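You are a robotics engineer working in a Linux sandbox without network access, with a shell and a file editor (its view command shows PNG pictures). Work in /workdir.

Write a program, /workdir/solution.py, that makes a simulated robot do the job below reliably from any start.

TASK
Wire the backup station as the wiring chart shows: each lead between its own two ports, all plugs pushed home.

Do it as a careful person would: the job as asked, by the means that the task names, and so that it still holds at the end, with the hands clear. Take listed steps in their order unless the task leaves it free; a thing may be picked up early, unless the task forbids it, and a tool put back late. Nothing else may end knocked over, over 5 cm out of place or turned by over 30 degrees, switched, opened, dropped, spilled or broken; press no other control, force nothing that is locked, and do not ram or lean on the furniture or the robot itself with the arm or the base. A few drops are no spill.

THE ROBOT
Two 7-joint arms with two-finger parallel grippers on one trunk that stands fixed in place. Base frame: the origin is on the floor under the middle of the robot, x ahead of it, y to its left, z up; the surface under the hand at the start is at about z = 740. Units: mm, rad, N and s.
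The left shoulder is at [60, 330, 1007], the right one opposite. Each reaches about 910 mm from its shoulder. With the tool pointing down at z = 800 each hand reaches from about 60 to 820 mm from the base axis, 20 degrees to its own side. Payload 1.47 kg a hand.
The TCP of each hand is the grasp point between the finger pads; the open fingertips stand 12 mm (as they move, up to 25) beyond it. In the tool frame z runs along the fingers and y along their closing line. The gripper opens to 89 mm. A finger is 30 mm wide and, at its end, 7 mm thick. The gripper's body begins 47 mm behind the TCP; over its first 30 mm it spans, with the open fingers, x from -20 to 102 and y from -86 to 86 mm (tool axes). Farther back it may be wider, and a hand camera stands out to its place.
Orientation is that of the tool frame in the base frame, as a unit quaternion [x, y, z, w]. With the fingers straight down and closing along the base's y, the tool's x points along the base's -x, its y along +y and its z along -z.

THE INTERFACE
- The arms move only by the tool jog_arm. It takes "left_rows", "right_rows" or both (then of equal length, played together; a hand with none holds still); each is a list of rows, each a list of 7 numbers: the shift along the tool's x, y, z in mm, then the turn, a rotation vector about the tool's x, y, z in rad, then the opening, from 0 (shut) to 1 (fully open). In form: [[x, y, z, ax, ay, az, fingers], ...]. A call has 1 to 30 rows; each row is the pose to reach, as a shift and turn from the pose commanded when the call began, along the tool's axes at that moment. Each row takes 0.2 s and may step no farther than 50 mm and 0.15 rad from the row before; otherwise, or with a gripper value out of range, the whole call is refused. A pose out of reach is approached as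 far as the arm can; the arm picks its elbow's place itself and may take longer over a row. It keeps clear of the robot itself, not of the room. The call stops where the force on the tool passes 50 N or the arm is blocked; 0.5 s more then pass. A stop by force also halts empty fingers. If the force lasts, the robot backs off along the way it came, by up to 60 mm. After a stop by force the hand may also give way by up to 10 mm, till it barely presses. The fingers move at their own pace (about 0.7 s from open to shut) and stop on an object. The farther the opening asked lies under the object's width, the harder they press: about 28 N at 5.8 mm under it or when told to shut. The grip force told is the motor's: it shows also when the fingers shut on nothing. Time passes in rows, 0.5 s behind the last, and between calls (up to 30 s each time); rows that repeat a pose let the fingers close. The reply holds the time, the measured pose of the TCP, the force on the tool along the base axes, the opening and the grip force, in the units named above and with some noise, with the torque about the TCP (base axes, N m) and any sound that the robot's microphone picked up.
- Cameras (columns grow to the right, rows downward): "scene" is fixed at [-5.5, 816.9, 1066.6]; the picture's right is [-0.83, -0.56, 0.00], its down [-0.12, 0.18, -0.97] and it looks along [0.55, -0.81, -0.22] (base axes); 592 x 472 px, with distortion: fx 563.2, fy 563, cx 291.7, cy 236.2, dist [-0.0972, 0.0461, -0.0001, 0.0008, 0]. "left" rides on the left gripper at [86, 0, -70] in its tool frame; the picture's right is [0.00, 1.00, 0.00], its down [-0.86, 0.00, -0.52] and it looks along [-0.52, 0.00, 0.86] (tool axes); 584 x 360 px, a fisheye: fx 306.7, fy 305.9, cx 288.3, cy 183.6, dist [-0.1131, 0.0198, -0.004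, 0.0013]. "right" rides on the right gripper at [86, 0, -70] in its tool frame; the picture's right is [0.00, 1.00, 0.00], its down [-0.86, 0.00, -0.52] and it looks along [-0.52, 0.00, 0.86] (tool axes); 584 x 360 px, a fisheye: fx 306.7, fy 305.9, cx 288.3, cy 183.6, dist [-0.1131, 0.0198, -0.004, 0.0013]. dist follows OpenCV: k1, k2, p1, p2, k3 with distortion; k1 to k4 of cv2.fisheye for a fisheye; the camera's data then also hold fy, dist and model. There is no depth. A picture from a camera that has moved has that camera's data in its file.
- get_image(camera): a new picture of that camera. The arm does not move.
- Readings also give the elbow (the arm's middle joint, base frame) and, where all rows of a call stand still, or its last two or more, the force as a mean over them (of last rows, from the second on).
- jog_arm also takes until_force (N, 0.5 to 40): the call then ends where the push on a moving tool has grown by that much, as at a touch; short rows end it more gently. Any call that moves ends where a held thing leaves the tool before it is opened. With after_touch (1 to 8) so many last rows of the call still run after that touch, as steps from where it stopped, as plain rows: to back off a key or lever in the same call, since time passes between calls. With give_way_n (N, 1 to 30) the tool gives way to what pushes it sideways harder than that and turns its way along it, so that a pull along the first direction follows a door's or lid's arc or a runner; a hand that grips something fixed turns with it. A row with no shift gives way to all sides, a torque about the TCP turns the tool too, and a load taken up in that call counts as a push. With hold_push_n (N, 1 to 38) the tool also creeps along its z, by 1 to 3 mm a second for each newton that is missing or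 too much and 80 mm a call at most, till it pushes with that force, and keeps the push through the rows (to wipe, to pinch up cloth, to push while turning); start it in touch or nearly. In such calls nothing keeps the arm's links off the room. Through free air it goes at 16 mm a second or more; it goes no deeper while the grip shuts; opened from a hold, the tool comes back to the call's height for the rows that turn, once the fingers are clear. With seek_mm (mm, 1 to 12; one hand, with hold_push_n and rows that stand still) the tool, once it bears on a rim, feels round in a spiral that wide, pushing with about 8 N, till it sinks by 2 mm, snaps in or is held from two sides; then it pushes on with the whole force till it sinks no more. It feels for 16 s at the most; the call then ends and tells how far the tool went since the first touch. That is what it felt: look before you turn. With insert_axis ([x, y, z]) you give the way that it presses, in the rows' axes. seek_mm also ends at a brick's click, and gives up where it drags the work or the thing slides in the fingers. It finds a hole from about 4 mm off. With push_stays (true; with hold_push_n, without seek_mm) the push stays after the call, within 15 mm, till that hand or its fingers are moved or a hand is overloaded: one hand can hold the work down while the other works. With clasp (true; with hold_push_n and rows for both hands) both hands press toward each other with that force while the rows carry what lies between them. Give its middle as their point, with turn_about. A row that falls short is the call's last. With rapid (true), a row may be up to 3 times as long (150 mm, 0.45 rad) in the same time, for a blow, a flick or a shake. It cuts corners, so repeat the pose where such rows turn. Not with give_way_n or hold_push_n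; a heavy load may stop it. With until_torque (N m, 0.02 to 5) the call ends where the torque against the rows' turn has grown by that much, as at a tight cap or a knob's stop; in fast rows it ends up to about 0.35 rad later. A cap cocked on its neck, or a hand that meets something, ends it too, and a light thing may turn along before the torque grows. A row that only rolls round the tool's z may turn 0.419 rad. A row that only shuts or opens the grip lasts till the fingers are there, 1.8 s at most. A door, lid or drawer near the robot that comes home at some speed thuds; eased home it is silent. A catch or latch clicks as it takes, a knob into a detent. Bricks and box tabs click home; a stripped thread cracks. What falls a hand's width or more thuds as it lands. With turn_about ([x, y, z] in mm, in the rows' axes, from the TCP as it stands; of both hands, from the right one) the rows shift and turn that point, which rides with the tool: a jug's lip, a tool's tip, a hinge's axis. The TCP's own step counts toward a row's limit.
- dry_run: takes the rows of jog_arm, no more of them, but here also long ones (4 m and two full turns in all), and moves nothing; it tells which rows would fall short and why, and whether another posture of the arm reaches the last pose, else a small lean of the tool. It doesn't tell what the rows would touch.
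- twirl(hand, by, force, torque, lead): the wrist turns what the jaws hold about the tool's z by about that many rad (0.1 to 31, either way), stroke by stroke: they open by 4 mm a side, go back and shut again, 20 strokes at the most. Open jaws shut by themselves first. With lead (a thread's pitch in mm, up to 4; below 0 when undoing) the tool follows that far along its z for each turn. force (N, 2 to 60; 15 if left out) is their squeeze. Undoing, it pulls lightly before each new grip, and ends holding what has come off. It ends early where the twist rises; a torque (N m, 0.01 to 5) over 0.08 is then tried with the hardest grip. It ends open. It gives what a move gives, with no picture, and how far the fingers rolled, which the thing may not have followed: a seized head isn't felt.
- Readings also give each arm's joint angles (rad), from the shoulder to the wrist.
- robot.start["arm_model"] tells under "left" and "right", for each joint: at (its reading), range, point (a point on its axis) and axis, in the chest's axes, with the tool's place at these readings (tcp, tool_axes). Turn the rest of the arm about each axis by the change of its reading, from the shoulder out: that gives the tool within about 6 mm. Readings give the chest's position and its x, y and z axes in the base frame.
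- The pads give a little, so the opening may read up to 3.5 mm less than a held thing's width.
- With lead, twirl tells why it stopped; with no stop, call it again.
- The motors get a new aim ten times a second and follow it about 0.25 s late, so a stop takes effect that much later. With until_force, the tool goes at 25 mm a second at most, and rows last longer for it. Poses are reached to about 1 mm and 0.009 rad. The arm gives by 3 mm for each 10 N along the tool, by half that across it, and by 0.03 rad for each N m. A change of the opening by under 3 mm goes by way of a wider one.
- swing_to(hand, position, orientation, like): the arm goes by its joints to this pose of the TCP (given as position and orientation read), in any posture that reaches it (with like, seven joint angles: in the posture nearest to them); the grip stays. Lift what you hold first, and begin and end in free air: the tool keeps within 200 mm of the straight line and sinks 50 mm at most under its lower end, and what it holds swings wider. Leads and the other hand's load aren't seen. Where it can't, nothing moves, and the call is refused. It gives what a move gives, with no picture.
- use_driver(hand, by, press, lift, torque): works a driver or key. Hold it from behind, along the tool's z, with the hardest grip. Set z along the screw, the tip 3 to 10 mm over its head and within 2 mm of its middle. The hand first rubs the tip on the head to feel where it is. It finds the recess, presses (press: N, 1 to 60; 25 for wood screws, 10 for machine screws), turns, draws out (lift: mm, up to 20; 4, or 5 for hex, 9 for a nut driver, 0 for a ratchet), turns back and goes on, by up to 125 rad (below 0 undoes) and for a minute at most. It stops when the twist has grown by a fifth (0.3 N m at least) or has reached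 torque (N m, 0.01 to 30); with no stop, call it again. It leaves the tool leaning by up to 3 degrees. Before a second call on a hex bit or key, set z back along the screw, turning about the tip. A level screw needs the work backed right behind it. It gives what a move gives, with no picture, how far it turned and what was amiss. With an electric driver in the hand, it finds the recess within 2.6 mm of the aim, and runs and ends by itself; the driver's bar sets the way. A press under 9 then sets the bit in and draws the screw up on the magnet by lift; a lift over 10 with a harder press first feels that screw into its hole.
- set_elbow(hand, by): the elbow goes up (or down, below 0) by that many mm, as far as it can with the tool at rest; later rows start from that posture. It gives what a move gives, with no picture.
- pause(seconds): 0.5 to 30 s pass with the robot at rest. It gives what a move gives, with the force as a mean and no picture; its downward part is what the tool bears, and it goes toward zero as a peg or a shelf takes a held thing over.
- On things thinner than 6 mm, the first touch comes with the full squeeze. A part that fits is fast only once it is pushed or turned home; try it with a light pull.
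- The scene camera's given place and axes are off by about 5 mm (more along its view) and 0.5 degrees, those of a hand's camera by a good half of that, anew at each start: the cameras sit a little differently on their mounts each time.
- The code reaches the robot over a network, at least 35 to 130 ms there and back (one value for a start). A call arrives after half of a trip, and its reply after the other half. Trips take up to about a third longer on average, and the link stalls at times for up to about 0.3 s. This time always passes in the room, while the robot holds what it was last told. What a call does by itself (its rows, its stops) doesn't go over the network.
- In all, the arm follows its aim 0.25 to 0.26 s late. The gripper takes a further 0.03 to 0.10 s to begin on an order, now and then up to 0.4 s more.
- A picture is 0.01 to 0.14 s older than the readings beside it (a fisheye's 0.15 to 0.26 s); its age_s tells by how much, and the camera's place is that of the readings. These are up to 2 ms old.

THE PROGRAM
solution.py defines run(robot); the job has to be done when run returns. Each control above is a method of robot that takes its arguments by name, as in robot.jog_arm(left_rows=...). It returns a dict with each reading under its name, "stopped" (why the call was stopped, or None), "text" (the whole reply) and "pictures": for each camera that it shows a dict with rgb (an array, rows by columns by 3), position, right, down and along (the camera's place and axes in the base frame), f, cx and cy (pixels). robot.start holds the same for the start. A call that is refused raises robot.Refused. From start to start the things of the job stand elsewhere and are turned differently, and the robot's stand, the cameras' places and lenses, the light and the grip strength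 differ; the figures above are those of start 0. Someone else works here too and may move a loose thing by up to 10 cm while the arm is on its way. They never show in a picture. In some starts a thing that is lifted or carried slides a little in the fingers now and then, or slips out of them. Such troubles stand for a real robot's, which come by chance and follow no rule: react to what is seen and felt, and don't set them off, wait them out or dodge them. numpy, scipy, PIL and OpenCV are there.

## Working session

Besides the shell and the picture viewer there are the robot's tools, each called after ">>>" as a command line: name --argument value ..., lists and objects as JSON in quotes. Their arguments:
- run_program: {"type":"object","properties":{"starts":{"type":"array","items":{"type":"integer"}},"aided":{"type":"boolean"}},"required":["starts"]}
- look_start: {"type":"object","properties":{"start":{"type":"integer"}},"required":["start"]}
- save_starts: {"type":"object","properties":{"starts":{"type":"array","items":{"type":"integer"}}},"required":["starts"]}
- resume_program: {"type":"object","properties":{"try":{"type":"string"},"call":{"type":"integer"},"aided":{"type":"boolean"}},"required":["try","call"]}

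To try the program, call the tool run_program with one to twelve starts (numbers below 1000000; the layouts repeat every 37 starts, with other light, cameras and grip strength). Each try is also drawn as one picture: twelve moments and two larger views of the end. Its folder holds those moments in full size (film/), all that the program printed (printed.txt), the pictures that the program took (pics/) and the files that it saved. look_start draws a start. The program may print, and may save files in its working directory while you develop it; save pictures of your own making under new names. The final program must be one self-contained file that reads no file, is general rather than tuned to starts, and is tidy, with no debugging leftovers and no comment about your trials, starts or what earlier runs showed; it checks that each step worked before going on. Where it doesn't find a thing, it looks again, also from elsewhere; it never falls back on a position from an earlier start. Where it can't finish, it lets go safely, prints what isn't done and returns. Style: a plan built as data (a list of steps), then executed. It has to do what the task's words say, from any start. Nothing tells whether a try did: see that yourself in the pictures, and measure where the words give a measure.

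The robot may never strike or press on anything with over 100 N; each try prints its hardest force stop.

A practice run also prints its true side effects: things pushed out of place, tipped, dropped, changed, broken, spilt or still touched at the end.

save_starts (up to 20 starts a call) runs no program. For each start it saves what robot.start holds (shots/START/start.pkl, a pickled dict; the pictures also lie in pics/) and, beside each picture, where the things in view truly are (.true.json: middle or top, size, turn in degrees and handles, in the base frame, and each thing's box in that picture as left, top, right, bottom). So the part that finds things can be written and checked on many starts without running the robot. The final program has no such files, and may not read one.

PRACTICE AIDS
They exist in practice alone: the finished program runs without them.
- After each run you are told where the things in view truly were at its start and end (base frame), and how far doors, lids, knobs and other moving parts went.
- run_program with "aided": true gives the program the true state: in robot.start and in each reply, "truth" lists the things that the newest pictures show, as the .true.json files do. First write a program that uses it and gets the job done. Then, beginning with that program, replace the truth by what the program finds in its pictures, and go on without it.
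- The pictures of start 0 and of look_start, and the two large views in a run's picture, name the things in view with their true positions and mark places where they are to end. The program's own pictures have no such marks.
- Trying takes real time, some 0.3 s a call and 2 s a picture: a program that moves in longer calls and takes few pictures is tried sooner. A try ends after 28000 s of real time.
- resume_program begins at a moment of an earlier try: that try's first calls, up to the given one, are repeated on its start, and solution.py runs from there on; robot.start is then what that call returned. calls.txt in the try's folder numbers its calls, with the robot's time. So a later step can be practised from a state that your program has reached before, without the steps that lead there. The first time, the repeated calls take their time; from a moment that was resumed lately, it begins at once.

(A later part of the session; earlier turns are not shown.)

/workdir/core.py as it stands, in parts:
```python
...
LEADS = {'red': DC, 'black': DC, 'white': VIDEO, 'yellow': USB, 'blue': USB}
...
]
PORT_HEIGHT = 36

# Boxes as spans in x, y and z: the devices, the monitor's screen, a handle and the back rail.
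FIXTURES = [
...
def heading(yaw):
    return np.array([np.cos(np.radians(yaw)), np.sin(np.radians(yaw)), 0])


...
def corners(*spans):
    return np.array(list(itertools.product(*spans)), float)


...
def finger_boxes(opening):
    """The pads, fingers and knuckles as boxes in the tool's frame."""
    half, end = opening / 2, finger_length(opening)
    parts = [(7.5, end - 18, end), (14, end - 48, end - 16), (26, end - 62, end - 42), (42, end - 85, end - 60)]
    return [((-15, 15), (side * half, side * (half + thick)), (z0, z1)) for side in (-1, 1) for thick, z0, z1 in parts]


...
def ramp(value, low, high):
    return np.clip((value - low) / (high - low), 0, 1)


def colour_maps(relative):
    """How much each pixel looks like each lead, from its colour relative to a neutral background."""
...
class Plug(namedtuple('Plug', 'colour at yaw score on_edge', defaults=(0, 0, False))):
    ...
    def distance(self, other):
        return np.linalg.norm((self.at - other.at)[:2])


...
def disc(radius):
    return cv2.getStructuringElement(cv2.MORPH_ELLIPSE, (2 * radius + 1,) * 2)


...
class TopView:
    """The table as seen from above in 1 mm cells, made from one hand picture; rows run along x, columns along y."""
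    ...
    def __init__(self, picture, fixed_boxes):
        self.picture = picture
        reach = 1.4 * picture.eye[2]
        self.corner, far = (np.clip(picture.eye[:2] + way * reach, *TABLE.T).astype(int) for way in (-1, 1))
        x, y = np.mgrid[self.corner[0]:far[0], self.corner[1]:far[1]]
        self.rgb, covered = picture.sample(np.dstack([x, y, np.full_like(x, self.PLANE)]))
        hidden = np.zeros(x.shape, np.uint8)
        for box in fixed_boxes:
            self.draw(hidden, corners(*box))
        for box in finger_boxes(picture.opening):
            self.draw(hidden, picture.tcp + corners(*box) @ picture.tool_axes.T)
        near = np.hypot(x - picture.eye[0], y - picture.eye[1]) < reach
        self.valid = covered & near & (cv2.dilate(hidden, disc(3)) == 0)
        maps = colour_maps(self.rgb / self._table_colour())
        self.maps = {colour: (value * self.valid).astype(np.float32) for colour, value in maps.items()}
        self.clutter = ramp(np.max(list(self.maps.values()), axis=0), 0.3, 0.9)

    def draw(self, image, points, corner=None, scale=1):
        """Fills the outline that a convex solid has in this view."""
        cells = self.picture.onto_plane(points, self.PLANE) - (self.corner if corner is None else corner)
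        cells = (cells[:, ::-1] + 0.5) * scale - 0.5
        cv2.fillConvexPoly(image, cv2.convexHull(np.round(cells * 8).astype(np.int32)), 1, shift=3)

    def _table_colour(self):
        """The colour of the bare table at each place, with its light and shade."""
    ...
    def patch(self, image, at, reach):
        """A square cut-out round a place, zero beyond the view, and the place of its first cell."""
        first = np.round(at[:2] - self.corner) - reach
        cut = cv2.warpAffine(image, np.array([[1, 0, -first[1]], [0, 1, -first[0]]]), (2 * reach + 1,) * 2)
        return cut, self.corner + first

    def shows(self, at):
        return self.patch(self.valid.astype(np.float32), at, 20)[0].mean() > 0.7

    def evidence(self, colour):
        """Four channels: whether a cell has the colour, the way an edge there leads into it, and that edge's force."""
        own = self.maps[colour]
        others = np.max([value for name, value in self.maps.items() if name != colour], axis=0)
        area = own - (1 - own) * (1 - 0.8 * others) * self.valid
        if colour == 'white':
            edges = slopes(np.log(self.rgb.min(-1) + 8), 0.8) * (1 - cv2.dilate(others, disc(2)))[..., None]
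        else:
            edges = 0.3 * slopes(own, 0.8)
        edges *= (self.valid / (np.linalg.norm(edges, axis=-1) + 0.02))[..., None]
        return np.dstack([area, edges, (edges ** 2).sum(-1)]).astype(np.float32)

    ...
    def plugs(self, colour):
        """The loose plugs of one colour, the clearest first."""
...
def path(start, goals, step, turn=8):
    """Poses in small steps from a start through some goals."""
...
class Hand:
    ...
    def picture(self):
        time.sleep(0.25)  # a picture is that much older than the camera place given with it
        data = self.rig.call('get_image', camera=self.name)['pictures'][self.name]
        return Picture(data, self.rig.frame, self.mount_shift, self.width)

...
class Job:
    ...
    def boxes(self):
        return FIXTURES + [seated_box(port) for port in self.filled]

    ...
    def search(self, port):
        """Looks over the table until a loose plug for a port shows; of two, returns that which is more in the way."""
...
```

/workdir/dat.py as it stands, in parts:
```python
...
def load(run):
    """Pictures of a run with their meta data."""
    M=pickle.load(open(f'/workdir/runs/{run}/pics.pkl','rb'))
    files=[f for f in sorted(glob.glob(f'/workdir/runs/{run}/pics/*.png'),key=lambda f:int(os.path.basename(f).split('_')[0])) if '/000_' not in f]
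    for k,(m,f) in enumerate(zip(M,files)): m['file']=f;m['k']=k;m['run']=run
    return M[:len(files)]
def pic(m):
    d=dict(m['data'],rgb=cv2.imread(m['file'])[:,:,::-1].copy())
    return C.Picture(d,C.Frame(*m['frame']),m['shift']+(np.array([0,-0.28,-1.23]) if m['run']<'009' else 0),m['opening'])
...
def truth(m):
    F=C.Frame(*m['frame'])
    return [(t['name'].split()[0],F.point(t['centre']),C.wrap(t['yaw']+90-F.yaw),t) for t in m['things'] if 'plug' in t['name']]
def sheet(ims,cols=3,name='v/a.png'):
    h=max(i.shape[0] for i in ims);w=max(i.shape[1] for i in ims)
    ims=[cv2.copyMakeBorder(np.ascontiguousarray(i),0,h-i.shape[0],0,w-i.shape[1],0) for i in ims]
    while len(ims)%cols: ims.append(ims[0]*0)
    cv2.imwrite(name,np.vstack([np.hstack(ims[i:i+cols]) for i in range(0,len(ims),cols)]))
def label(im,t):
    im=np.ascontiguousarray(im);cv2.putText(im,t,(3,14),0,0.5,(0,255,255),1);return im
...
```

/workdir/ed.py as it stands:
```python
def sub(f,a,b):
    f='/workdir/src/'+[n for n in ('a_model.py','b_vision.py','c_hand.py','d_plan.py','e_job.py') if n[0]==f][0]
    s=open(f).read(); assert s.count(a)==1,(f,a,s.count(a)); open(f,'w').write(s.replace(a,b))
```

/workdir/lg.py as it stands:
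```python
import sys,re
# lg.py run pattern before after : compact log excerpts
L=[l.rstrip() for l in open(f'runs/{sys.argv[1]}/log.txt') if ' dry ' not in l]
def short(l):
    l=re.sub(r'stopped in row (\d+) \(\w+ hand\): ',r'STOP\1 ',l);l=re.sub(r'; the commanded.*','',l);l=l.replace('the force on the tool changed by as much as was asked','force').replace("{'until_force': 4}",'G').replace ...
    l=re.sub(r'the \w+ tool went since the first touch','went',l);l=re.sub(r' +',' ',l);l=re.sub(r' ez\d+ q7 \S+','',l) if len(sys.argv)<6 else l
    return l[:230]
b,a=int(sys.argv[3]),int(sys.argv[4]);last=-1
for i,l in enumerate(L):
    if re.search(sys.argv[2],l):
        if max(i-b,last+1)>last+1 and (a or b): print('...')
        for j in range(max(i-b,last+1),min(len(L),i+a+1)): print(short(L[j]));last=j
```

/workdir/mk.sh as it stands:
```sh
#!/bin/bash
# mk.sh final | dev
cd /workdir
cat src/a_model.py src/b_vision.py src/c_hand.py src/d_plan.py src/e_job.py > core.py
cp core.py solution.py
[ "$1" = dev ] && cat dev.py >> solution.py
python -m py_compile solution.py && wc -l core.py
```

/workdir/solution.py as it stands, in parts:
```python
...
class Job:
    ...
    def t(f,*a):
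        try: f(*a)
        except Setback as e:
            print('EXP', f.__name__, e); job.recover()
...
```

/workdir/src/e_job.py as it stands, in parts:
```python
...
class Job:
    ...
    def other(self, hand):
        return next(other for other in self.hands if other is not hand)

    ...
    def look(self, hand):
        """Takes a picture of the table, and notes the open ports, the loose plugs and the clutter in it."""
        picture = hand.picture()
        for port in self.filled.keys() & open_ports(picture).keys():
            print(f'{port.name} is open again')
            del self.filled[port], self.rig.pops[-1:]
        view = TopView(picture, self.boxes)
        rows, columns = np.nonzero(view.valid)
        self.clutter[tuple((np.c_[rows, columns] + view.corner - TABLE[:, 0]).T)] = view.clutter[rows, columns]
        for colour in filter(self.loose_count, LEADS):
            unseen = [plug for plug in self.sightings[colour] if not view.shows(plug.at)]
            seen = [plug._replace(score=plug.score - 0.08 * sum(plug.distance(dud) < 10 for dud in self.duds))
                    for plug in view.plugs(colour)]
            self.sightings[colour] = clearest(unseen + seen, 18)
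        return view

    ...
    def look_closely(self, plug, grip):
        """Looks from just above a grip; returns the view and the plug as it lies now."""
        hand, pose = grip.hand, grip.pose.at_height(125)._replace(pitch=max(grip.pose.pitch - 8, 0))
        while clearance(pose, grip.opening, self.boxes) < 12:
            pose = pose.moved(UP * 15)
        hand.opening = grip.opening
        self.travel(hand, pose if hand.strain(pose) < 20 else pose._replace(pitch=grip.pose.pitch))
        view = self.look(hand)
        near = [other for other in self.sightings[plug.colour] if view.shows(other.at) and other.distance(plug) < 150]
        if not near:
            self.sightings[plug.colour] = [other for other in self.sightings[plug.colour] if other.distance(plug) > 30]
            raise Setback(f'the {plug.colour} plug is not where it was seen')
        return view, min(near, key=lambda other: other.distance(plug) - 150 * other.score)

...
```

```bash
cd /workdir && python lg.py 014_start26 '^tug' 0 230 | cut -c1-200
```

```text
...
tug white@[-15. 37.]/98/s0.42
 #31 t53.9 l [-205.1 -99. 96.4]y-0p-0r0 F[ 0. -0. -1.] w29.5
 #32 t55.6 l [-150.5 35.8 227.1]y0p-0r0 F[-1. -0. 0.] w29.5
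 #33 PIC 3 ['look', 'look_over']
choose_grip white@[-72.7 -54.2]/72/s0.97 None view
 -> choose_grip Grip(left [-75. -61.3 27.4]y72p8r0 turn0 home=None o14) 0
grasp white@[-72.7 -54.2]/72/s0.97 Grip(left [-75. -61.3 27.4]y72p8r0 turn0 home=None o14) 0
 #35 t70.1 l [-74.6 -64.2 95.4]y72p8r0 F[ 0. -0. -0.] w13.7
 #36 t71.1 l [-75.1 -64.8 44. ]y72p8r0 F[ 0. -0. 0.] w13.7
 #37 t71.8 l [-75. -60.8 45.2]y72p8r-0 F[-1. -0. -1.] w13.7
 #38 t74.2 l [-75.9 -59.1 29.2]y72p8r-0 F[ 1. -0. 0.] w13.7 G
 #39 t75.1 l [-76.4 -58.3 28. ]y72p8r-0 F[1. 0. 1.] w13.7 G
 #40 t76.3 l [-76.4 -58.3 28. ]y72p8r-0 F[-1. 1. -1.] w1.6
 -> grasp True
 #41 t80.9 l [-116.6 -102.6 32.2]y72p8r-0 F[ 0. -0. -0.] w1.6 G
 #42 t82.8 l [-130.7 -117.1 31.8]y72p8r-0 F[ 1. -1. 0.] w1.6 G
 #43 t84.0 l [-131.4 -117.6 31.7]y72p8r-0 F[ 0. -0. -0.] w21.6
 #44 t84.7 l [-132.5 -119.3 69.9]y72p8r-0 F[-0. 1. -1.] w21.6
 #46 t85.5 l [-133.4 -119.6 96.9]y72p8r-0 F[-1. 0. -0.] w21.6
 #47 t88.3 l [-150.6 39.8 225.6]y0p-0r-0 F[-1. 0. 1.] w21.6
 #48 PIC 4 ['look', 'look_over']
choose_grip red@[ -57. -148.]/108/s0.58 None
 -> choose_grip Grip(left [ -68.9 -151.9 29.2]y18p20r0 turn-90 home=None o40) 0
look_closely red@[ -57. -148.]/108/s0.58 Grip(left [ -68.9 -151.9 29.2]y18p20r0 turn-90 home=None o40) 0
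 #50 t100.4 l [ -68.8 -144.7 127.4]y18p12r-0 F[ 1. -1. 0.] w39.5
 #51 t101.2 l [ -69.1 -153. 123.2]y18p12r-0 F[ 1. -1. -0.] w39.5
 #52 PIC 5 ['look', 'look_closely']
 -> look_closely (view,red@[ -57. -144.]/108/s0.73)
choose_grip red@[ -57. -144.]/108/s0.73 None view
 -> choose_grip Grip(left [ -68.9 -147.9 29.2]y18p20r0 turn-90 home=None o37) 0
grasp red@[ -57. -144.]/108/s0.73 Grip(left [ -68.9 -147.9 29.2]y18p20r0 turn-90 home=None o37) 0
 #54 t108.9 l [ -70.8 -151.3 94. ]y18p20r-0 F[-0. 0. -0.] w36.7
 #55 t109.8 l [ -71.4 -153.6 45.6]y18p20r-0 F[-0. 0. 2.] w36.6
 #56 t110.6 l [ -68.1 -147.6 45. ]y18p20r-0 F[ 1. -0. 0.] w36.7
 #57 t113.0 l [ -67.6 -147.5 29.5]y18p20r-0 F[-1. -0. 1.] w36.7 G
 #58 t114.3 l [ -67.2 -147.8 30.3]y18p20r-0 F[ 0. -0. 3.] w29.9
 -> grasp True
draw_out None
 #59 t115.1 l [ -67.9 -146.7 31. ]y18p20r-0 F[-0. 1. -0.] w29.9
 #60 t118.7 l [-138.7 -146.8 31.5]y18p20r-0 F[1. 0. 0.] w29.9 {'until_force': 12}
 #61 t119.6 l [-122. -147.2 31.7]y18p20r-0 F[-1. 0. 1.] w29.9
 #62 t120.8 l [-122. -147.1 31.7]y18p20r-0 F[-0. -0. -0.] w40.7
 #63 t122.3 l [-132.2 -152.1 68. ]y18p20r-0 F[-0. 1. -1.] w40.7
connect monitor VIDEO
search monitor VIDEO
 -> search white@[-94. -32.]/78/s0.68
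choose_grip white@[-94. -32.]/78/s0.68 monitor VIDEO
 -> choose_grip Grip(left [-96.4 -43.2 28.5]y78p14r0 turn0 home=[ -26.5 -140. 59. ]y0p14r0 o31) 0
look_closely white@[-94. -32.]/78/s0.68 Grip(left [-96.4 -43.2 28.5]y78p14r0 turn0 home=[ -26.5 -140. 59. ]y0p14r0 o31) 0
 #65 t124.3 l [-132.8 -152.7 94.1]y18p20r-0 F[-0. 0. -0.] w30.7
 #66 t126.9 l [-94.2 -41.9 124.5]y78p6r0 F[-1. -1. -0.] w30.7
 #67 PIC 6 ['look', 'look_closely']
 -> look_closely (view,white@[-93. -25.]/80/s0.57)
choose_grip white@[-93. -25.]/80/s0.57 monitor VIDEO view
 -> choose_grip Grip(left [-95. -36.3 28.5]y80p14r0 turn0 home=[ -26.5 -140. 59. ]y0p14r0 o45) 0
grasp white@[-93. -25.]/80/s0.57 Grip(left [-95. -36.3 28.5]y80p14r0 turn0 home=[ -26.5 -140. 59. ]y0p14r0 o45) 0
 #69 t135.0 l [-92.1 -36.2 92.9]y80p14r0 F[-1. 1. 1.] w44.7
 #70 t136.0 l [-92.4 -36. 43.3]y80p14r0 F[ 1. -0. 0.] w44.7
 #71 t136.7 l [-95.4 -35.9 45.8]y80p14r0 F[0. 0. 0.] w44.7
 #72 t139.1 l [-96.2 -35.8 29.6]y80p14r0 F[-1. -1. -0.] w44.7 G
 #73 t140.0 l [-96.2 -36. 29.1]y80p14r0 F[-0. 1. 2.] w45.2 G
 #74 t142.2 l [-94.3 -36.6 34. ]y80p14r-0 F[-0. -0. 1.] w0.0 stops so far: 1, the hardest at 50 N STOP1 the force on the tool passed its limit at 50 N (the readings are from after the stop)
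 #75 t143.3 l [-92.7 -36.6 35. ]y80p14r-0 F[1. 1. 4.] w22.1 stops so far: 1, the hardest at 50 N
 #76 t144.2 l [-95.3 -44.1 71.9]y80p14r-0 F[-0. 0. -0.] w22.1 stops so far: 1, the hardest at 50 N
 !! grasp the grip on the white plug reads 0.0 mm
 !! connect the grip on the white plug reads 0.0 mm
recover
 #77 t145.1 l [-96.2 -44.5 95.2]y80p14r-0 F[-0. -1. 1.] w22.1 stops so far: 1, the hardest at 50 N
connect monitor VIDEO
search monitor VIDEO
 #79 t148.2 l [-161.9 -13.4 223.4]y-0p0r-0 F[-1. -1. -0.] w22.1 stops so far: 1, the hardest at 50 N
 #80 PIC 7 ['look', 'look_over']
 -> search white@[-108. -17.]/90/s0.72
choose_grip white@[-108. -17.]/90/s0.72 monitor VIDEO
 -> choose_grip Grip(left [-108. -28.5 28.5]y90p14r0 turn0 home=[ -26.5 -140. 59. ]y0p14r0 o31) 0
look_closely white@[-108. -17.]/90/s0.72 Grip(left [-108. -28.5 28.5]y90p14r0 turn0 home=[ -26.5 -140. 59. ]y0p14r0 o31) 0
 #82 t160.1 l [-108.7 -28.5 125.3]y90p6r-0 F[-1. 0. 0.] w30.9 stops so far: 1, the hardest at 50 N
 #83 PIC 8 ['look', 'look_closely']
 -> look_closely (view,white@[-105. -20.]/92/s0.51)
choose_grip white@[-105. -20.]/92/s0.51 monitor VIDEO view
 -> choose_grip Grip(left [-104.6 -31.5 28.5]y92p14r0 turn0 home=[ -26.5 -140. 59. ]y0p14r0 o45) 0
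grasp white@[-105. -20.]/92/s0.51 Grip(left [-104.6 -31.5 28.5]y92p14r0 turn0 home=[ -26.5 -140. 59. ]y0p14r0 o45) 0
 #85 t169.9 l [-103.5 -32. 95. ]y92p14r-0 F[ 0. -0. 1.] w44.7 stops so far: 1, the hardest at 50 N
 #86 t171.6 l [-104.1 -33.3 44.5]y92p14r-0 F[ 0. -0. -1.] w44.7 stops so far: 1, the hardest at 50 N
 #87 t172.3 l [-104.1 -31.2 45.9]y92p14r-0 F[-0. -0. -1.] w44.7 stops so far: 1, the hardest at 50 N
 #88 t174.7 l [-104.6 -29.4 30.8]y92p14r-0 F[-0. -1. -1.] w44.7 G stops so far: 1, the hardest at 50 N
 #89 t175.9 l [-105.6 -30.1 27.2]y92p14r-0 F[-0. -0. 0.] w44.7 G stops so far: 1, the hardest at 50 N
 #90 t181.6 l [-105.5 -30.3 28. ]y92p14r-0 F[-1. 1. 0.] w32.3 stops so far: 1, the hardest at 50 N
 #91 t182.8 l [-105.5 -30.2 27.6]y92p14r-0 F[-0. -0. 0.] w43.6 stops so far: 1, the hardest at 50 N
 #92 t183.5 l [-104.8 -39.6 61.9]y92p14r-0 F[-0. 1. -0.] w43.6 stops so far: 1, the hardest at 50 N
 !! grasp the grip on the white plug reads 32.3 mm
 !! connect the grip on the white plug reads 32.3 mm
recover
 #93 t184.3 l [-104.8 -40.3 91.8]y92p14r-0 F[-0. 0. -0.] w43.6 stops so far: 1, the hardest at 50 N
connect monitor VIDEO
search monitor VIDEO
 #95 t187.7 l [-173.9 0.8 223.4]y-0p-0r0 F[ 0. -0. -0.] w43.6 stops so far: 1, the hardest at 50 N
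 #96 PIC 9 ['look', 'look_over']
 -> search white@[-15. 34.]/96/s0.40
tug white@[-15. 34.]/96/s0.40
 #98 t199.0 l [-149.1 33.8 220.6]y-0p-0r0 F[ 0. -0. -0.] w43.6 stops so far: 1, the hardest at 50 N
 #99 PIC 10 ['look', 'look_over']
choose_grip white@[-106.2 -76.6]/74/s0.99 None view
 -> choose_grip Grip(left [-108.2 -83.7 27.4]y74p8r0 turn0 home=None o10) 0
grasp white@[-106.2 -76.6]/74/s0.99 Grip(left [-108.2 -83.7 27.4]y74p8r0 turn0 home=None o10) 0
 #101 t211.2 l [-107.2 -82.2 93.3]y74p8r0 F[0. 0. 0.] w10.2 stops so far: 1, the hardest at 50 N
 #102 t212.3 l [-108. -82.1 41.5]y74p8r0 F[-0. 0. 0.] w10.2 stops so far: 1, the hardest at 50 N
 #103 t213.1 l [-107.9 -83.3 45.4]y75p8r-0 F[-0. 1. -0.] w10.2 stops so far: 1, the hardest at 50 N
 #104 t215.4 l [-107.7 -85.1 30. ]y75p8r-0 F[1. 1. 0.] w10.2 G stops so far: 1, the hardest at 50 N
 #105 t216.6 l [-107.9 -84.7 29.7]y75p8r-0 F[ 1. -1. 2.] w10.2 G stops so far: 1, the hardest at 50 N
 #106 t217.7 l [-108.9 -84.9 29.1]y75p8r-0 F[-1. 1. 4.] w5.3 stops so far: 1, the hardest at 50 N
 #107 t218.5 l [-108.9 -84.8 28.8]y75p8r-0 F[-3. 0. 6.] w5.3 stops so far: 1, the hardest at 50 N
 #108 t219.2 l [-108.9 -84.8 28.8]y75p8r-0 F[-3. -0. 7.] w5.3 G stops so far: 1, the hardest at 50 N
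 #109 t220.2 l [-108.9 -84.8 28.6]y75p8r-0 F[-3. 2. 9.] w5.3 G stops so far: 1, the hardest at 50 N
 #110 t221.3 l [-109.7 -84.8 28.4]y74p8r-0 F[-4. 3. 9.] w0.9 stops so far: 1, the hardest at 50 N
 #111 t223.3 l [-108.8 -84.9 29.5]y74p8r-0 F[ 1. -0. 4.] w21.6 stops so far: 1, the hardest at 50 N
 #112 t224.8 l [-111.4 -88.1 60.1]y74p8r-0 F[ 0. -1. 0.] w21.6 stops so far: 1, the hardest at 50 N
 #113 t226.3 l [-109.3 -88.7 65.6]y74p8r0 F[ 0. -1. 1.] w21.6 stops so far: 1, the hardest at 50 N
 !! grasp the grip on the white plug reads 0.9 mm
 !! tug the grip on the white plug reads 0.9 mm
 !! connect the grip on the white plug reads 0.9 mm
recover
 #114 t227.1 l [-108.9 -87.5 95. ]y74p8r0 F[ 1. -0. 0.] w21.6 stops so far: 1, the hardest at 50 N
connect monitor VIDEO
search monitor VIDEO
 #115 t230.8 l [-239.2 548.8 263. ]y74p-0r0 F[0. 1. 2.] w21.6 stops so far: 1, the hardest at 50 N
 #116 t231.5 l [-245.9 551.7 259.4]y74p0r0 F[ 0. -0. 0.] w21.6 stops so far: 1, the hardest at 50 N
 #118 t234.9 r [-182.9 -18.5 222.8]y-0p0r-0 F[1. 0. 0.] w88.8 stops so far: 1, the hardest at 50 N
 #119 PIC 11 ['look', 'look_over']
 -> search white@[-16. 35.]/98/s0.40
choose_grip white@[-16. 35.]/98/s0.40 monitor VIDEO
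 -> choose_grip Grip(right [-32.6 32.7 29.7]y8p27r0 turn-90 home=None o40) 0
look_closely white@[-16. 35.]/98/s0.40 Grip(right [-32.6 32.7 29.7]y8p27r0 turn-90 home=None o40) 0
 #121 t246.7 r [-33. 31.6 125. ]y8p19r-0 F[ 1. -0. 0.] w40.5 stops so far: 1, the hardest at 50 N
 #122 PIC 12 ['look', 'look_closely']
 !! look_closely the white plug is not where it was seen
 !! connect the white plug is not where it was seen
recover
connect hub VIDEO
search hub VIDEO
 -> search white@[-105. -17.]/90/s0.69
choose_grip white@[-105. -17.]/90/s0.69 hub VIDEO
 #123 t256.3 r [-245.4 -449.4 259.7]y-35p0r0 F[ 0. -1. 2.] w40.5 stops so far: 1, the hardest at 50 N
 -> choose_grip Grip(left [-105. -26. 27.4]y90p8r0 turn0 home=[-24. 29. 57.9]y0p8r0 o31) 0
look_closely white@[-105. -17.]/90/s0.69 Grip(left [-105. -26. 27.4]y90p8r0 turn0 home=[-24. 29. 57.9]y0p8r0 o31) 0
 #125 t260.6 l [-108.2 -20.5 125.1]y90p-0r0 F[-0. 1. -0.] w30.6 stops so far: 1, the hardest at 50 N
 #126 t262.1 l [-105. -27.7 123.1]y90p0r-0 F[ 1. -0. 0.] w30.6 stops so far: 1, the hardest at 50 N
 #127 PIC 13 ['look', 'look_closely']
 -> look_closely (view,white@[-101. -19.]/90/s0.54)
choose_grip white@[-101. -19.]/90/s0.54 hub VIDEO view
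 -> choose_grip Grip(left [-101. -28. 27.4]y90p8r0 turn0 home=[-24. 29. 57.9]y0p8r0 o28) -50
grasp white@[-101. -19.]/90/s0.54 Grip(left [-101. -28. 27.4]y90p8r0 turn0 home=[-24. 29. 57.9]y0p8r0 o28) -50
 #129 t269.0 l [-99.1 -79.8 93.5]y90p8r-0 F[ 0. -0. 0.] w27.5 stops so far: 1, the hardest at 50 N
 #130 t270.1 l [-101.4 -78. 43.1]y90p8r-0 F[-1. -0. 1.] w27.5 stops so far: 1, the hardest at 50 N
 #131 t272.5 l [-100.6 -80.8 26.5]y90p8r-0 F[-0. 1. -0.] w27.5 G stops so far: 1, the hardest at 50 N
 #132 t275.2 l [-101.3 -31.8 26.2]y90p8r-0 F[-0. -2. 1.] w27.5 {'until_force': 12} stops so far: 1, the hardest at 50 N
 #133 t276.4 l [-101.9 -30.9 26.4]y90p8r0 F[-1. -1. 3.] w21.1 stops so far: 1, the hardest at 50 N
 #134 t278.1 l [-100.7 -80.4 29.4]y90p8r-0 F[-0. 0. 1.] w21.1 stops so far: 1, the hardest at 50 N
 -> grasp True
insert hub VIDEO Grip(left [-101. -28. 27.4]y90p8r0 turn0 home=[-24. 29. 57.9]y0p8r0 o28) -50
 #135 t279.5 l [-102.2 -80.5 78.9]y90p8r-0 F[ 0. 1. -1.] w21.1 stops so far: 1, the hardest at 50 N
 #136 t280.2 l [-101. -80. 94.5]y90p8r-0 F[ 1. 0. -0.] w21.1 stops so far: 1, the hardest at 50 N
 #137 t283.4 l [-69.1 26.3 93.8]y-0p8r0 F[ 0. -1. 0.] w21.1 stops so far: 1, the hardest at 50 N
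 #138 t284.3 l [-69.8 25.3 56.2]y-0p8r0 F[-1. -1. -1.] w21.1 stops so far: 1, the hardest at 50 N
 #139 PIC 14 ['insert', 'connect']
 #140 t285.7 l [-44.4 25.7 56.4]y0p8r0 F[ 0. 0. -0.] w21.1 stops so far: 1, the hardest at 50 N
 #141 t286.4 l [-45. 27.7 57.5]y0p8r-0 F[ 1. -0. -0.] w21.1 stops so far: 1, the hardest at 50 N
 #142 t290.0 l [-26.2 29.3 58.2]y0p5r2 F[-2. 1. 0.] w20.8 {seek5} went: [9.4, 1.0, 1.5] heard: snap stops so far: 1, the hardest at 50 N STOP5 sank
 #143 t291.2 l [-26.2 29.3 58.2]y0p5r2 F[-0. -0. -0.] w32.1 stops so far: 1, the hardest at 50 N
 #144 t292.1 l [-29. 26.7 96.7]y0p5r2 F[0. 0. 1.] w32.1 stops so far: 1, the hardest at 50 N
 #146 t292.9 l [-26.9 29.1 135.3]y0p5r2 F[ 0. 0. -1.] w32.1 stops so far: 1, the hardest at 50 N
 #147 t294.4 l [-147.8 29.4 225.5]y0p-0r0 F[-0. 0. -0.] w32.1 stops so far: 1, the hardest at 50 N
 #148 PIC 15 ['look', 'look_over']
reseat hub VIDEO
grasp white@[-15. 29.]/0/s0.00 Grip(left [-24. 29. 57.9]y0p8r0 turn0 home=[-24. 29. 57.9]y0p8r0 o35) 0
 #149 t302.9 l [-24.3 31.5 134.6]y-0p8r0 F[-1. 1. 0.] w34.7 stops so far: 1, the hardest at 50 N
 #150 t304.0 l [-22.3 30.9 74.6]y-0p8r0 F[-0. -0. 0.] w34.7 stops so far: 1, the hardest at 50 N
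 #151 t304.8 l [-24.4 28.2 74.6]y0p8r0 F[-0. 0. 0.] w34.7 stops so far: 1, the hardest at 50 N
 #152 t307.1 l [-24.9 27.6 58.2]y0p8r0 F[-0. -1. -0.] w34.7 G stops so far: 1, the hardest at 50 N
 #153 t308.3 l [-25.3 30.2 57.3]y1p8r-0 F[-1. 2. -1.] w20.8 stops so far: 1, the hardest at 50 N
 -> grasp True
 #154 t310.6 l [-50.2 27.4 57.6]y0p8r-0 F[-0. -0. -0.] w20.8 heard: pop stops so far: 1, the hardest at 50 N
insert hub VIDEO Grip(left [-101. -28. 27.4]y90p8r0 turn0 home=[-24. 29. 57.9]y0p8r0 o28) -50
 #155 t311.6 l [-50.8 27.5 79.8]y0p8r-0 F[ 0. -0. 0.] w20.8 stops so far: 1, the hardest at 50 N
 #156 t312.3 l [-51.1 27.6 94.6]y0p8r-0 F[-2. -0. -1.] w20.8 stops so far: 1, the hardest at 50 N
 #157 t313.1 l [-69. 28.2 94.2]y0p8r-0 F[-1. 0. -1.] w20.8 stops so far: 1, the hardest at 50 N
 #158 t314.1 l [-69.1 27. 56.5]y0p8r-0 F[ 1. -0. 0.] w20.8 stops so far: 1, the hardest at 50 N
 #159 PIC 16 ['insert', 'reseat']
 #160 t315.4 l [-43.9 26.4 55.9]y0p8r-0 F[-0. 0. -0.] w20.8 stops so far: 1, the hardest at 50 N
 #161 t316.2 l [-43.4 29.4 58.3]y0p8r0 F[-0. 0. -1.] w20.8 stops so far: 1, the hardest at 50 N
 #162 t319.9 l [-23.9 29.9 58.7]y0p5r1 F[-1. 0. 1.] w20.8 {seek5} went: [8.2, 0.3, 1.2] heard: snap stops so far: 1, the hardest at 50 N STOP5 sank
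 #163 t321.1 l [-23.9 29.8 58.7]y0p5r1 F[ 0. -0. -0.] w31.7 stops so far: 1, the hardest at 50 N
 #164 t322.0 l [-25.6 29.3 95.7]y0p5r1 F[ 0. -1. 0.] w31.7 stops so far: 1, the hardest at 50 N
withdraw
 #165 t323.5 l [-26.4 28.9 132.7]y0p5r1 F[ 1. -0. -0.] w31.7 stops so far: 1, the hardest at 50 N
 #166 t326.6 l [-244. 551.2 257.1]y35p0r-0 F[ 0. -0. 0.] w31.7 stops so far: 1, the hardest at 50 N
```

```bash
cd /workdir && python dat.py 014_start26:3,4,6,7,8,10,11,12,13
```

```text
(no output)
```

View /workdir/v/a.png

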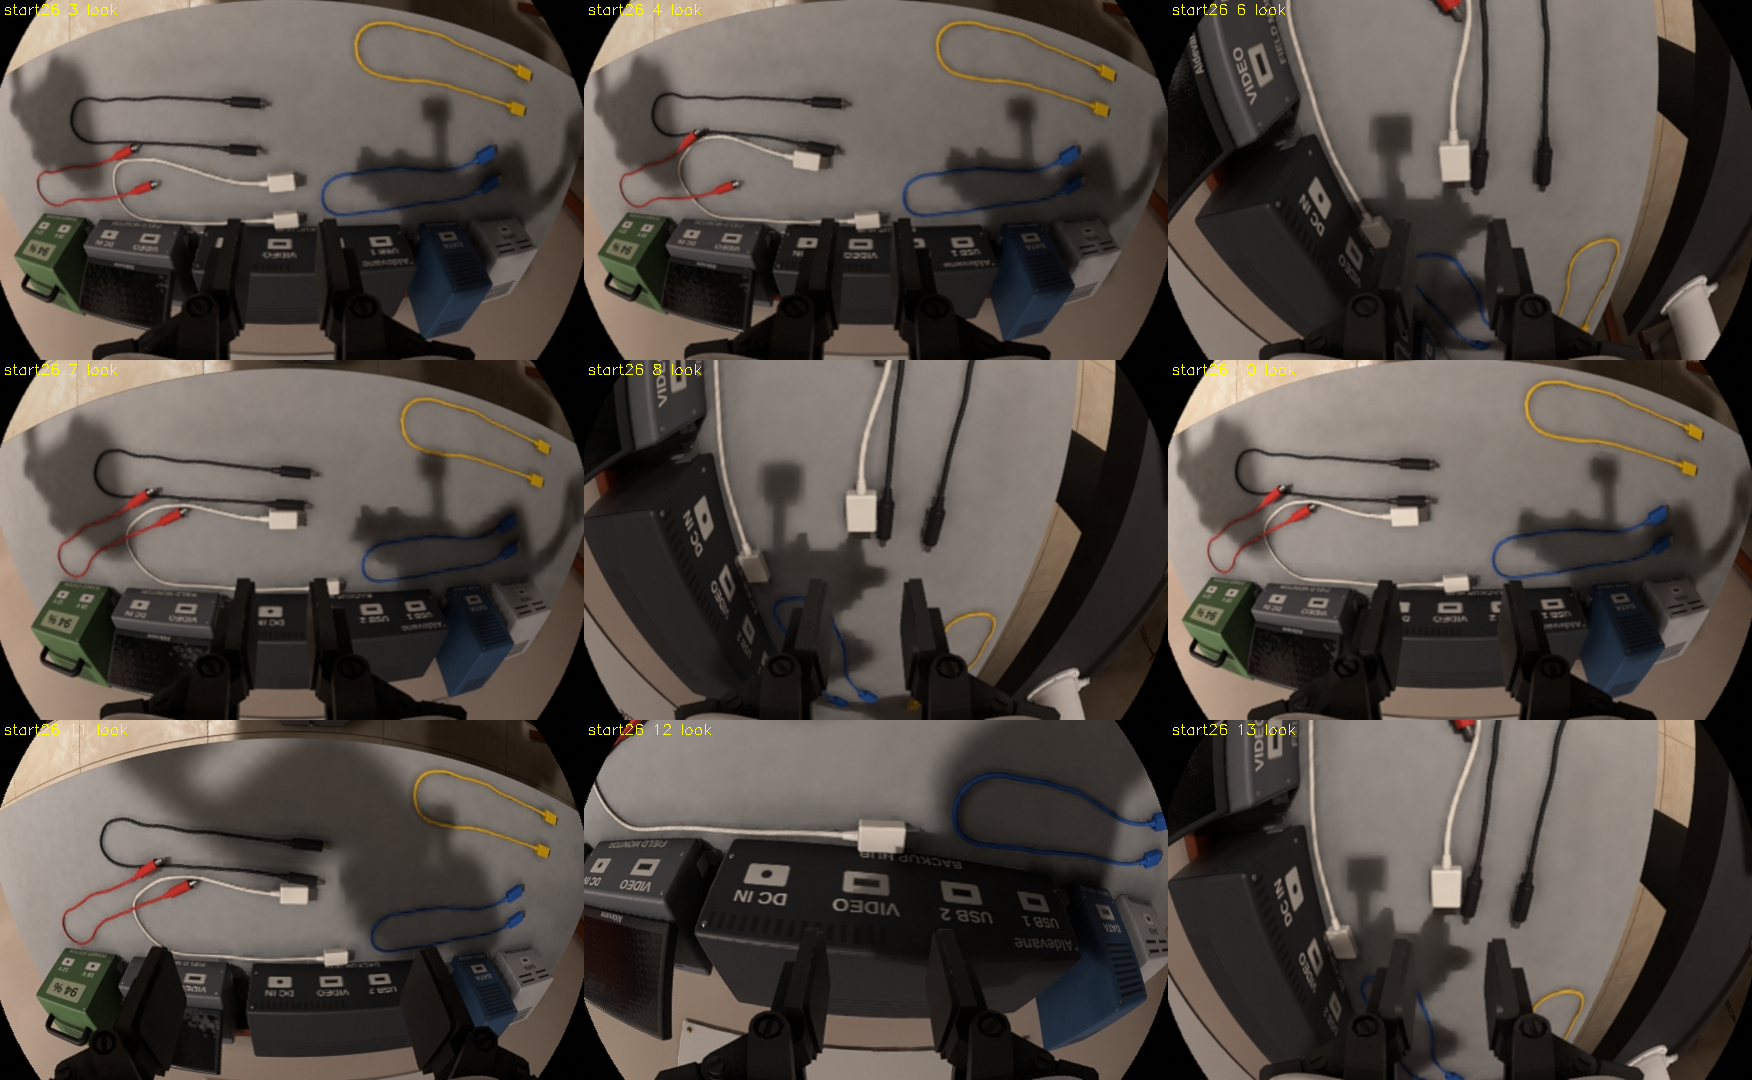

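```bash
cd /workdir && cat > t18.py <<'E'
import core as C, numpy as np, cv2, sys
from dat import *
ims=[]
for a in sys.argv[1:]:
    run,ks=a.split(':');M=load(run)
    for k in ks.split(','):
        m=M[int(k)];v=C.TopView(pic(m),boxes(m))
        T=max([t for t in truth(m) if t[0]=='white'],key=lambda t:t[1][0])
        P=[p for p in v.plugs('white') if np.linalg.norm((p.at-T[1])[:2])<30]
        print(a,k,'truth',(T[1]-1.7*C.heading(T[2])).round(1),round(T[2]),[(p.at.round(1),round(p.yaw),round(p.score,2),p.on_edge,v.shows(p.at)) for p in P])
        c=np.round(T[1][:2]-v.corner).astype(int)
        cut=lambda im:cv2.resize(np.ascontiguousarray(im[c[0]-40:c[0]+40,c[1]-60:c[1]+60][::-1,::-1]),None,fx=3,fy=3,interpolation=0)
        im=np.clip(v.rgb,0,255).astype(np.uint8)[:,:,::-1].copy();im[...,0]=np.where(v.valid,im[...,0],150)
        ims+=[label(cut(im),k),cut(np.dstack([(v.maps['white']*255).astype(np.uint8)]*3))]
sheet(ims,4)
E
python t18.py 014_start26:3,4,6,8,10,11,12,13
```

```text
014_start26:3,4,6,8,10,11,12,13 3 truth [-9.3 36.7  4.3] 96 [(array([-15. ,  35. ,   5.5]), 98, 0.38, False, np.False_)]
014_start26:3,4,6,8,10,11,12,13 4 truth [-9.3 36.7  4.3] 96 [(array([-15. ,  35. ,   5.5]), 98, 0.37, False, np.False_)]
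014_start26:3,4,6,8,10,11,12,13 6 truth [-9.3 36.7  4.3] 96 []
014_start26:3,4,6,8,10,11,12,13 8 truth [-9.3 36.7  4.3] 96 [(array([-10. ,  34. ,   5.5]), 98, 0.34, False, np.False_)]
014_start26:3,4,6,8,10,11,12,13 10 truth [-9.3 36.7  4.3] 96 [(array([-15. ,  35. ,   5.5]), 98, 0.39, False, np.False_)]
014_start26:3,4,6,8,10,11,12,13 11 truth [-9.3 36.7  4.3] 95 [(array([-16. ,  35. ,   5.5]), 98, 0.4, False, np.False_)]
014_start26:3,4,6,8,10,11,12,13 12 truth [-9.3 36.7  4.3] 95 []
014_start26:3,4,6,8,10,11,12,13 13 truth [-9.3 36.7  4.3] 95 [(array([-10. ,  35. ,   5.5]), 96, 0.33, False, np.False_)]
```

View /workdir/v/a.png

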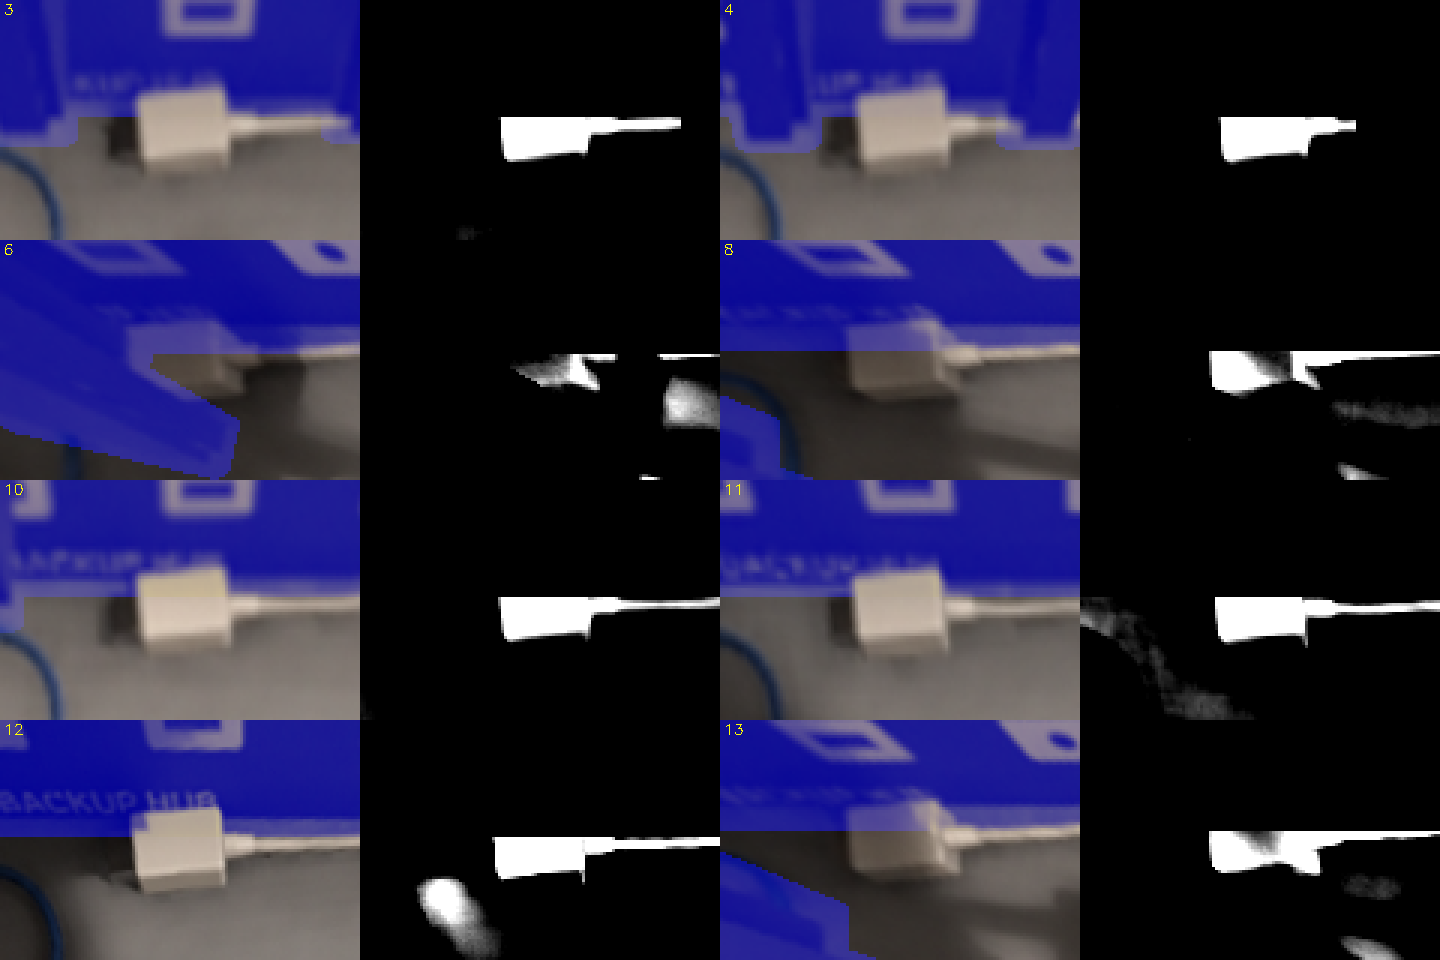

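```bash
cd /workdir && python - <<'E'
from ed import sub
sub('b','''        hidden = np.zeros(x.shape, np.uint8)
        for box in fixed_boxes:
            self.draw(hidden, corners(*box))
        for box in finger_boxes(picture.opening):
            self.draw(hidden, picture.tcp + corners(*box) @ picture.tool_axes.T)
        near = np.hypot(x - picture.eye[0], y - picture.eye[1]) < reach
        self.valid = covered & near & (cv2.dilate(hidden, disc(3)) == 0)
        maps = colour_maps(self.rgb / self._table_colour())
        self.maps = {colour: (value * self.valid).astype(np.float32) for colour, value in maps.items()}
        self.clutter = ramp(np.max(list(self.maps.values()), axis=0), 0.3, 0.9)
''','''        covered &= np.hypot(x - picture.eye[0], y - picture.eye[1]) < reach
        self.valid = covered & self._unhidden(fixed_boxes, 0)
        # A plug that lies against a device shows in front of its foot, if the two differ in colour.
        with_feet = self.valid | covered & (x < 12) & self._unhidden(fixed_boxes, 18)
        self.masks = {colour: self.valid if colour in DEVICE_COLOURS else with_feet for colour in LEADS}
        maps = colour_maps(self.rgb / self._table_colour())
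        self.maps = {colour: (value * self.masks[colour]).astype(np.float32) for colour, value in maps.items()}
        self.clutter = ramp(np.max(list(self.maps.values()), axis=0), 0.3, 0.9) * self.valid

    def _unhidden(self, boxes, foot):
        """The cells that neither the fingers hide, nor what of some boxes stands above a foot height."""
        hidden = np.zeros(self.rgb.shape[:2], np.uint8)
        for box in boxes:
            self.draw(hidden, np.maximum(corners(*box), (-np.inf, -np.inf, foot)))
        for box in finger_boxes(self.picture.opening):
            self.draw(hidden, self.picture.tcp + corners(*box) @ self.picture.tool_axes.T)
        return cv2.dilate(hidden, disc(3)) == 0
''')
sub('b',"area = own - (1 - own) * (1 - 0.8 * others) * self.valid","area = own - (1 - own) * (1 - 0.8 * others) * self.masks[colour]")
sub('b',"edges *= (self.valid / (np","edges *= (self.masks[colour] / (np")
sub('b','''        return self.patch(self.valid.astype(np.float32), at, 20)[0].mean() > 0.7''','''        return self.patch(self.masks[plug.colour].astype(np.float32), plug.at, 20)[0].mean() > 0.7''')
sub('b',"def shows(self, at):","def shows(self, plug):")
sub('e',"if not view.shows(plug.at)]","if not view.shows(plug)]")
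sub('e',"""        near = [other for other in self.sightings[plug.colour] if view.shows(other.at) and other.distance(plug) < 150]""","""        near = [other for other in self.sightings[plug.colour] if other.view is view and other.distance(plug) < 150]""")
sub('a',"""PORT_HEIGHT = 36
""","""PORT_HEIGHT = 36
DEVICE_COLOURS = ('black', 'blue')  # leads that can't be told from some device
""")
E
sed -i 's/other.view is view and/view.shows(other) and/' src/e_job.py; sed -i 's/v.shows(p.at)/v.shows(p)/' t18.py; ./mk.sh dev; python t18.py 014_start26:3,4,6,8,10,11,12,13; cat t9.py | head -30; cat ev.py | head -50
```

```text
1377 core.py
014_start26:3,4,6,8,10,11,12,13 3 truth [-9.3 36.7  4.3] 96 [(array([-14. ,  35. ,   5.5]), 98, 0.69, False, np.True_)]
014_start26:3,4,6,8,10,11,12,13 4 truth [-9.3 36.7  4.3] 96 [(array([-15. ,  35. ,   5.5]), 100, 0.66, False, np.True_)]
014_start26:3,4,6,8,10,11,12,13 6 truth [-9.3 36.7  4.3] 96 []
014_start26:3,4,6,8,10,11,12,13 8 truth [-9.3 36.7  4.3] 96 [(array([-11. ,  34. ,   5.5]), 98, 0.59, False, np.True_)]
014_start26:3,4,6,8,10,11,12,13 10 truth [-9.3 36.7  4.3] 96 [(array([-14. ,  35. ,   5.5]), 98, 0.7, False, np.True_)]
014_start26:3,4,6,8,10,11,12,13 11 truth [-9.3 36.7  4.3] 95 [(array([-15. ,  36. ,   5.5]), 98, 0.68, False, np.True_)]
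014_start26:3,4,6,8,10,11,12,13 12 truth [-9.3 36.7  4.3] 95 [(array([-14. ,  36. ,   5.5]), 98, 0.57, False, np.True_)]
014_start26:3,4,6,8,10,11,12,13 13 truth [-9.3 36.7  4.3] 95 [(array([-11. ,  34. ,   5.5]), 98, 0.54, False, np.True_)]
from dat import *
import sys
ims=[]
for run in sys.argv[1:]:
    for m in load(run):
        if m['stack'][0]!='look': continue
        p=pic(m);o=[q for q in C.open_ports(p) if q.name in m['filled']]
        for q in o:
            at=p.pixels(np.array([0,q.y,36.]));print(run,m['k'],q.name,at,p.eye)
            im=cv2.imread(m['file']);x,y=at.astype(int)
            c=cv2.copyMakeBorder(im,50,50,50,50,0)[y:y+100,x:x+100]
            ims.append(label(cv2.resize(c,None,fx=4,fy=4,interpolation=cv2.INTER_CUBIC),f"{run} {m['k']}"))
if ims: sheet(ims,4)
import core as C, numpy as np, json, pickle, time, sys
from geo import start, save
def true_plugs(things,F):
    out=[]
    for t in things:
        if 'plug' not in t['name']: continue
        col=t['name'].split()[0];c=F.point(t['centre']);yaw=t['yaw']+90-F.yaw
        lead=[x for x in things if x['name']==col+' lead']
        if lead:
            e=np.array([F.point(x) for x in lead[0]['corners']]);d=np.linalg.norm(e-c,axis=1);e=e[np.abs(d-22.5).argmin()]
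            if (c-e)@C.heading(yaw)<0: yaw+=180
        out.append((col,c+C.heading(yaw)*1.7,C.wrap(yaw),t))
    return out
def paint(v):
    out=v.rgb*0+60*v.valid[...,None]
    for k,c in dict(blue=(40,90,255),yellow=(255,230,0),red=(255,30,30),white=(255,255,255),black=(0,255,120)).items():
        out=out+v.maps[k][...,None]*(np.array(c)-out)
    return out.astype(np.uint8)
if __name__=='__main__':
    E=[];ims=[]
    for i in range(40):
        s=start(i);F=C.Frame();sh={h:C.find_mount_shift(C.Picture(s['pictures'][h],F,opening=s[h+'_grip_width'])) for h in('left','right')}
        P=sum([C.find_bezels(C.Picture(s['pictures'][h],F,sh.get(h,(0,0,0)))) for h in('left','right','scene')],[])
        o,yaw,n=C.fit_row(P);F=C.Frame((*o,740),yaw)
        for h in('left','right'):
            t0=time.time();pic=C.Picture(s['pictures'][h],F,sh[h]);v=C.TopView(pic)
            T=true_plugs(json.load(open(f'shots/{i}/pics/000_{h}.true.json'))['things'],F)
            if h=='left' and i in(11,16,19,26): ims.append(np.hstack([v.rgb.astype(np.uint8)[:300,250:1150],paint(v)[:300,250:1150]]))
            for col in C.LEADS:
                got=v.plugs(col);used=set()
                for c,p,y,t in T:
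                    if c!=col: continue
                    k=[j for j,g in enumerate(got) if np.linalg.norm((g.at-p)[:2])<15];used|=set(k)
                    cell=np.round(p[:2]-v.corner).astype(int)
                    if not v.valid[max(0,cell[0]-15):cell[0]+15,cell[1]-25:cell[1]+25].all() or np.linalg.norm((p-pic.eye)[:2])>1.0*pic.eye[2]: continue
                    if not k: print(i,h,col,'MISS',p.round());continue
                    g=got[k[0]];d=g.at-p;E.append((list(C.LEADS).index(col),d@C.heading(y),d@C.heading(y+90),C.wrap(g.yaw-y),g.score))
                    if abs(E[-1][3])>10 or g.on_edge or g.score<0.45: print(i,h,col,np.round(E[-1][1:],2),g.on_edge)
                for j,g in enumerate(got):
                    if j not in used and g.score>0.42: print(i,h,col,'FALSE',g.at.round(),round(g.score,2))
    print('time',time.time()-t0)
    E=np.array(E)
    for k,col in enumerate(C.LEADS):
        e=E[E[:,0]==k];print(col,len(e),np.median(e[:,1:],0).round(2),(np.percentile(np.abs(e[:,1:4]),90,axis=0)).round(2),np.percentile(e[:,4],[0,10]).round(2))
    save('v/a.png',np.vstack(ims))
```

```bash
cd /workdir && cat > t19.py <<'E'
import core as C, numpy as np, cv2, sys, glob, os
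from dat import *
for run in sorted(os.path.basename(r) for r in glob.glob('runs/013_*'))[int(sys.argv[1])::2]:
    M=[m for m in load(run) if m['stack'][0]=='look']
    for m in M[:2]+M[-9::2]:
        v=C.TopView(pic(m),boxes(m));T=truth(m)
        for col in ('white','yellow','red'):
            for p in v.plugs(col):
                if p.at[0]>-30 and not any(t[0]==col and np.linalg.norm((p.at-t[1])[:2])<20 and t[1][2]<20 for t in T): print(run,m['k'],col,p.at.round(),round(p.yaw),round(p.score,2),m['stack'][1])
E
export OMP_NUM_THREADS=1; (python t19.py 0 > /tmp/a0 &  python t19.py 1 > /tmp/a1; wait); cat /tmp/a0 /tmp/a1
```

```text
013_start31 26 red [  7. 630.   6.] -118 0.31 look_closely
013_start11 2 white [-10. -80.   6.] -72 0.32 look_over
013_start11 30 white [-17. -20.   6.] 96 0.33 look_over
```

```bash
cd /workdir && cat > t20.py <<'E'
import re,glob,sys,collections
W=dict(red=12,black=12,white=21,yellow=17,blue=17)
R=collections.defaultdict(list)
for f in sorted(sum([glob.glob(f'runs/{r}*/log.txt') for r in sys.argv[1:]],[])):
    L=open(f).read().split('\n')
    for i,l in enumerate(L):
        m=re.match(r'grasp (\w+)@.* turn(\S+) home=.*\) (\S+)$',l)
        if not m or m[2] not in('0','180'): continue
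        j=i+1
        while L[j].startswith('      '): j+=1
        ws=[float(x[1]) for x in (re.search(r' w([\d.]+) ',y) for y in L[i+1:j] if 'until_force' in y) if x]
        if not ws: continue
        k=j+(L[j].startswith('  -> grasp'))
        res='ok' if '!!' not in L[j] else (re.search(r'reads (\S+)',L[j]) or [0,L[j].split()[3]])[1]
        R[(round((ws[0]-W[m[1]]-10)/3)*3,'shift' if m[3]!='0' else '-')].append(res if res=='ok' else f"{m[1][0]}{res}({f.split('/')[1][-7:]})")
for k in sorted(R): print(k,R[k].count('ok'),[r for r in R[k] if r!='ok'])
E
python t20.py 010 013
```

```text
(-3, '-') 35 ['bfinger(start24)']
(-3, 'shift') 8 ['b20.2(start24)', 'b2.3(start13)']
(0, '-') 195 ['wfinger(start13)', 'w23.6(start24)', 'b19.2(start24)', 'yfinger(_start7)', 'wfinger(start21)', 'wfinger(start21)', 'wfinger(start21)', 'b3.0(_start7)', 'y2.5(_start7)']
(0, 'shift') 29 ['w14.7(start24)']
(6, '-') 14 []
(6, 'shift') 2 ['yleft(_start7)']
(12, '-') 1 []
(12, 'shift') 1 ['yfingers(_start7)']
(15, '-') 11 ['y2.6(start13)', 'yfinger(start19)']
(15, 'shift') 2 ['y29.1(start19)', 'bfinger(start13)', 'yleft(_start7)', 'y33.6(_start7)', 'yfingers(_start7)', 'yfingers(_start7)', 'yfingers(_start7)', 'yfingers(_start7)', 'yfingers(_start7)']
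```

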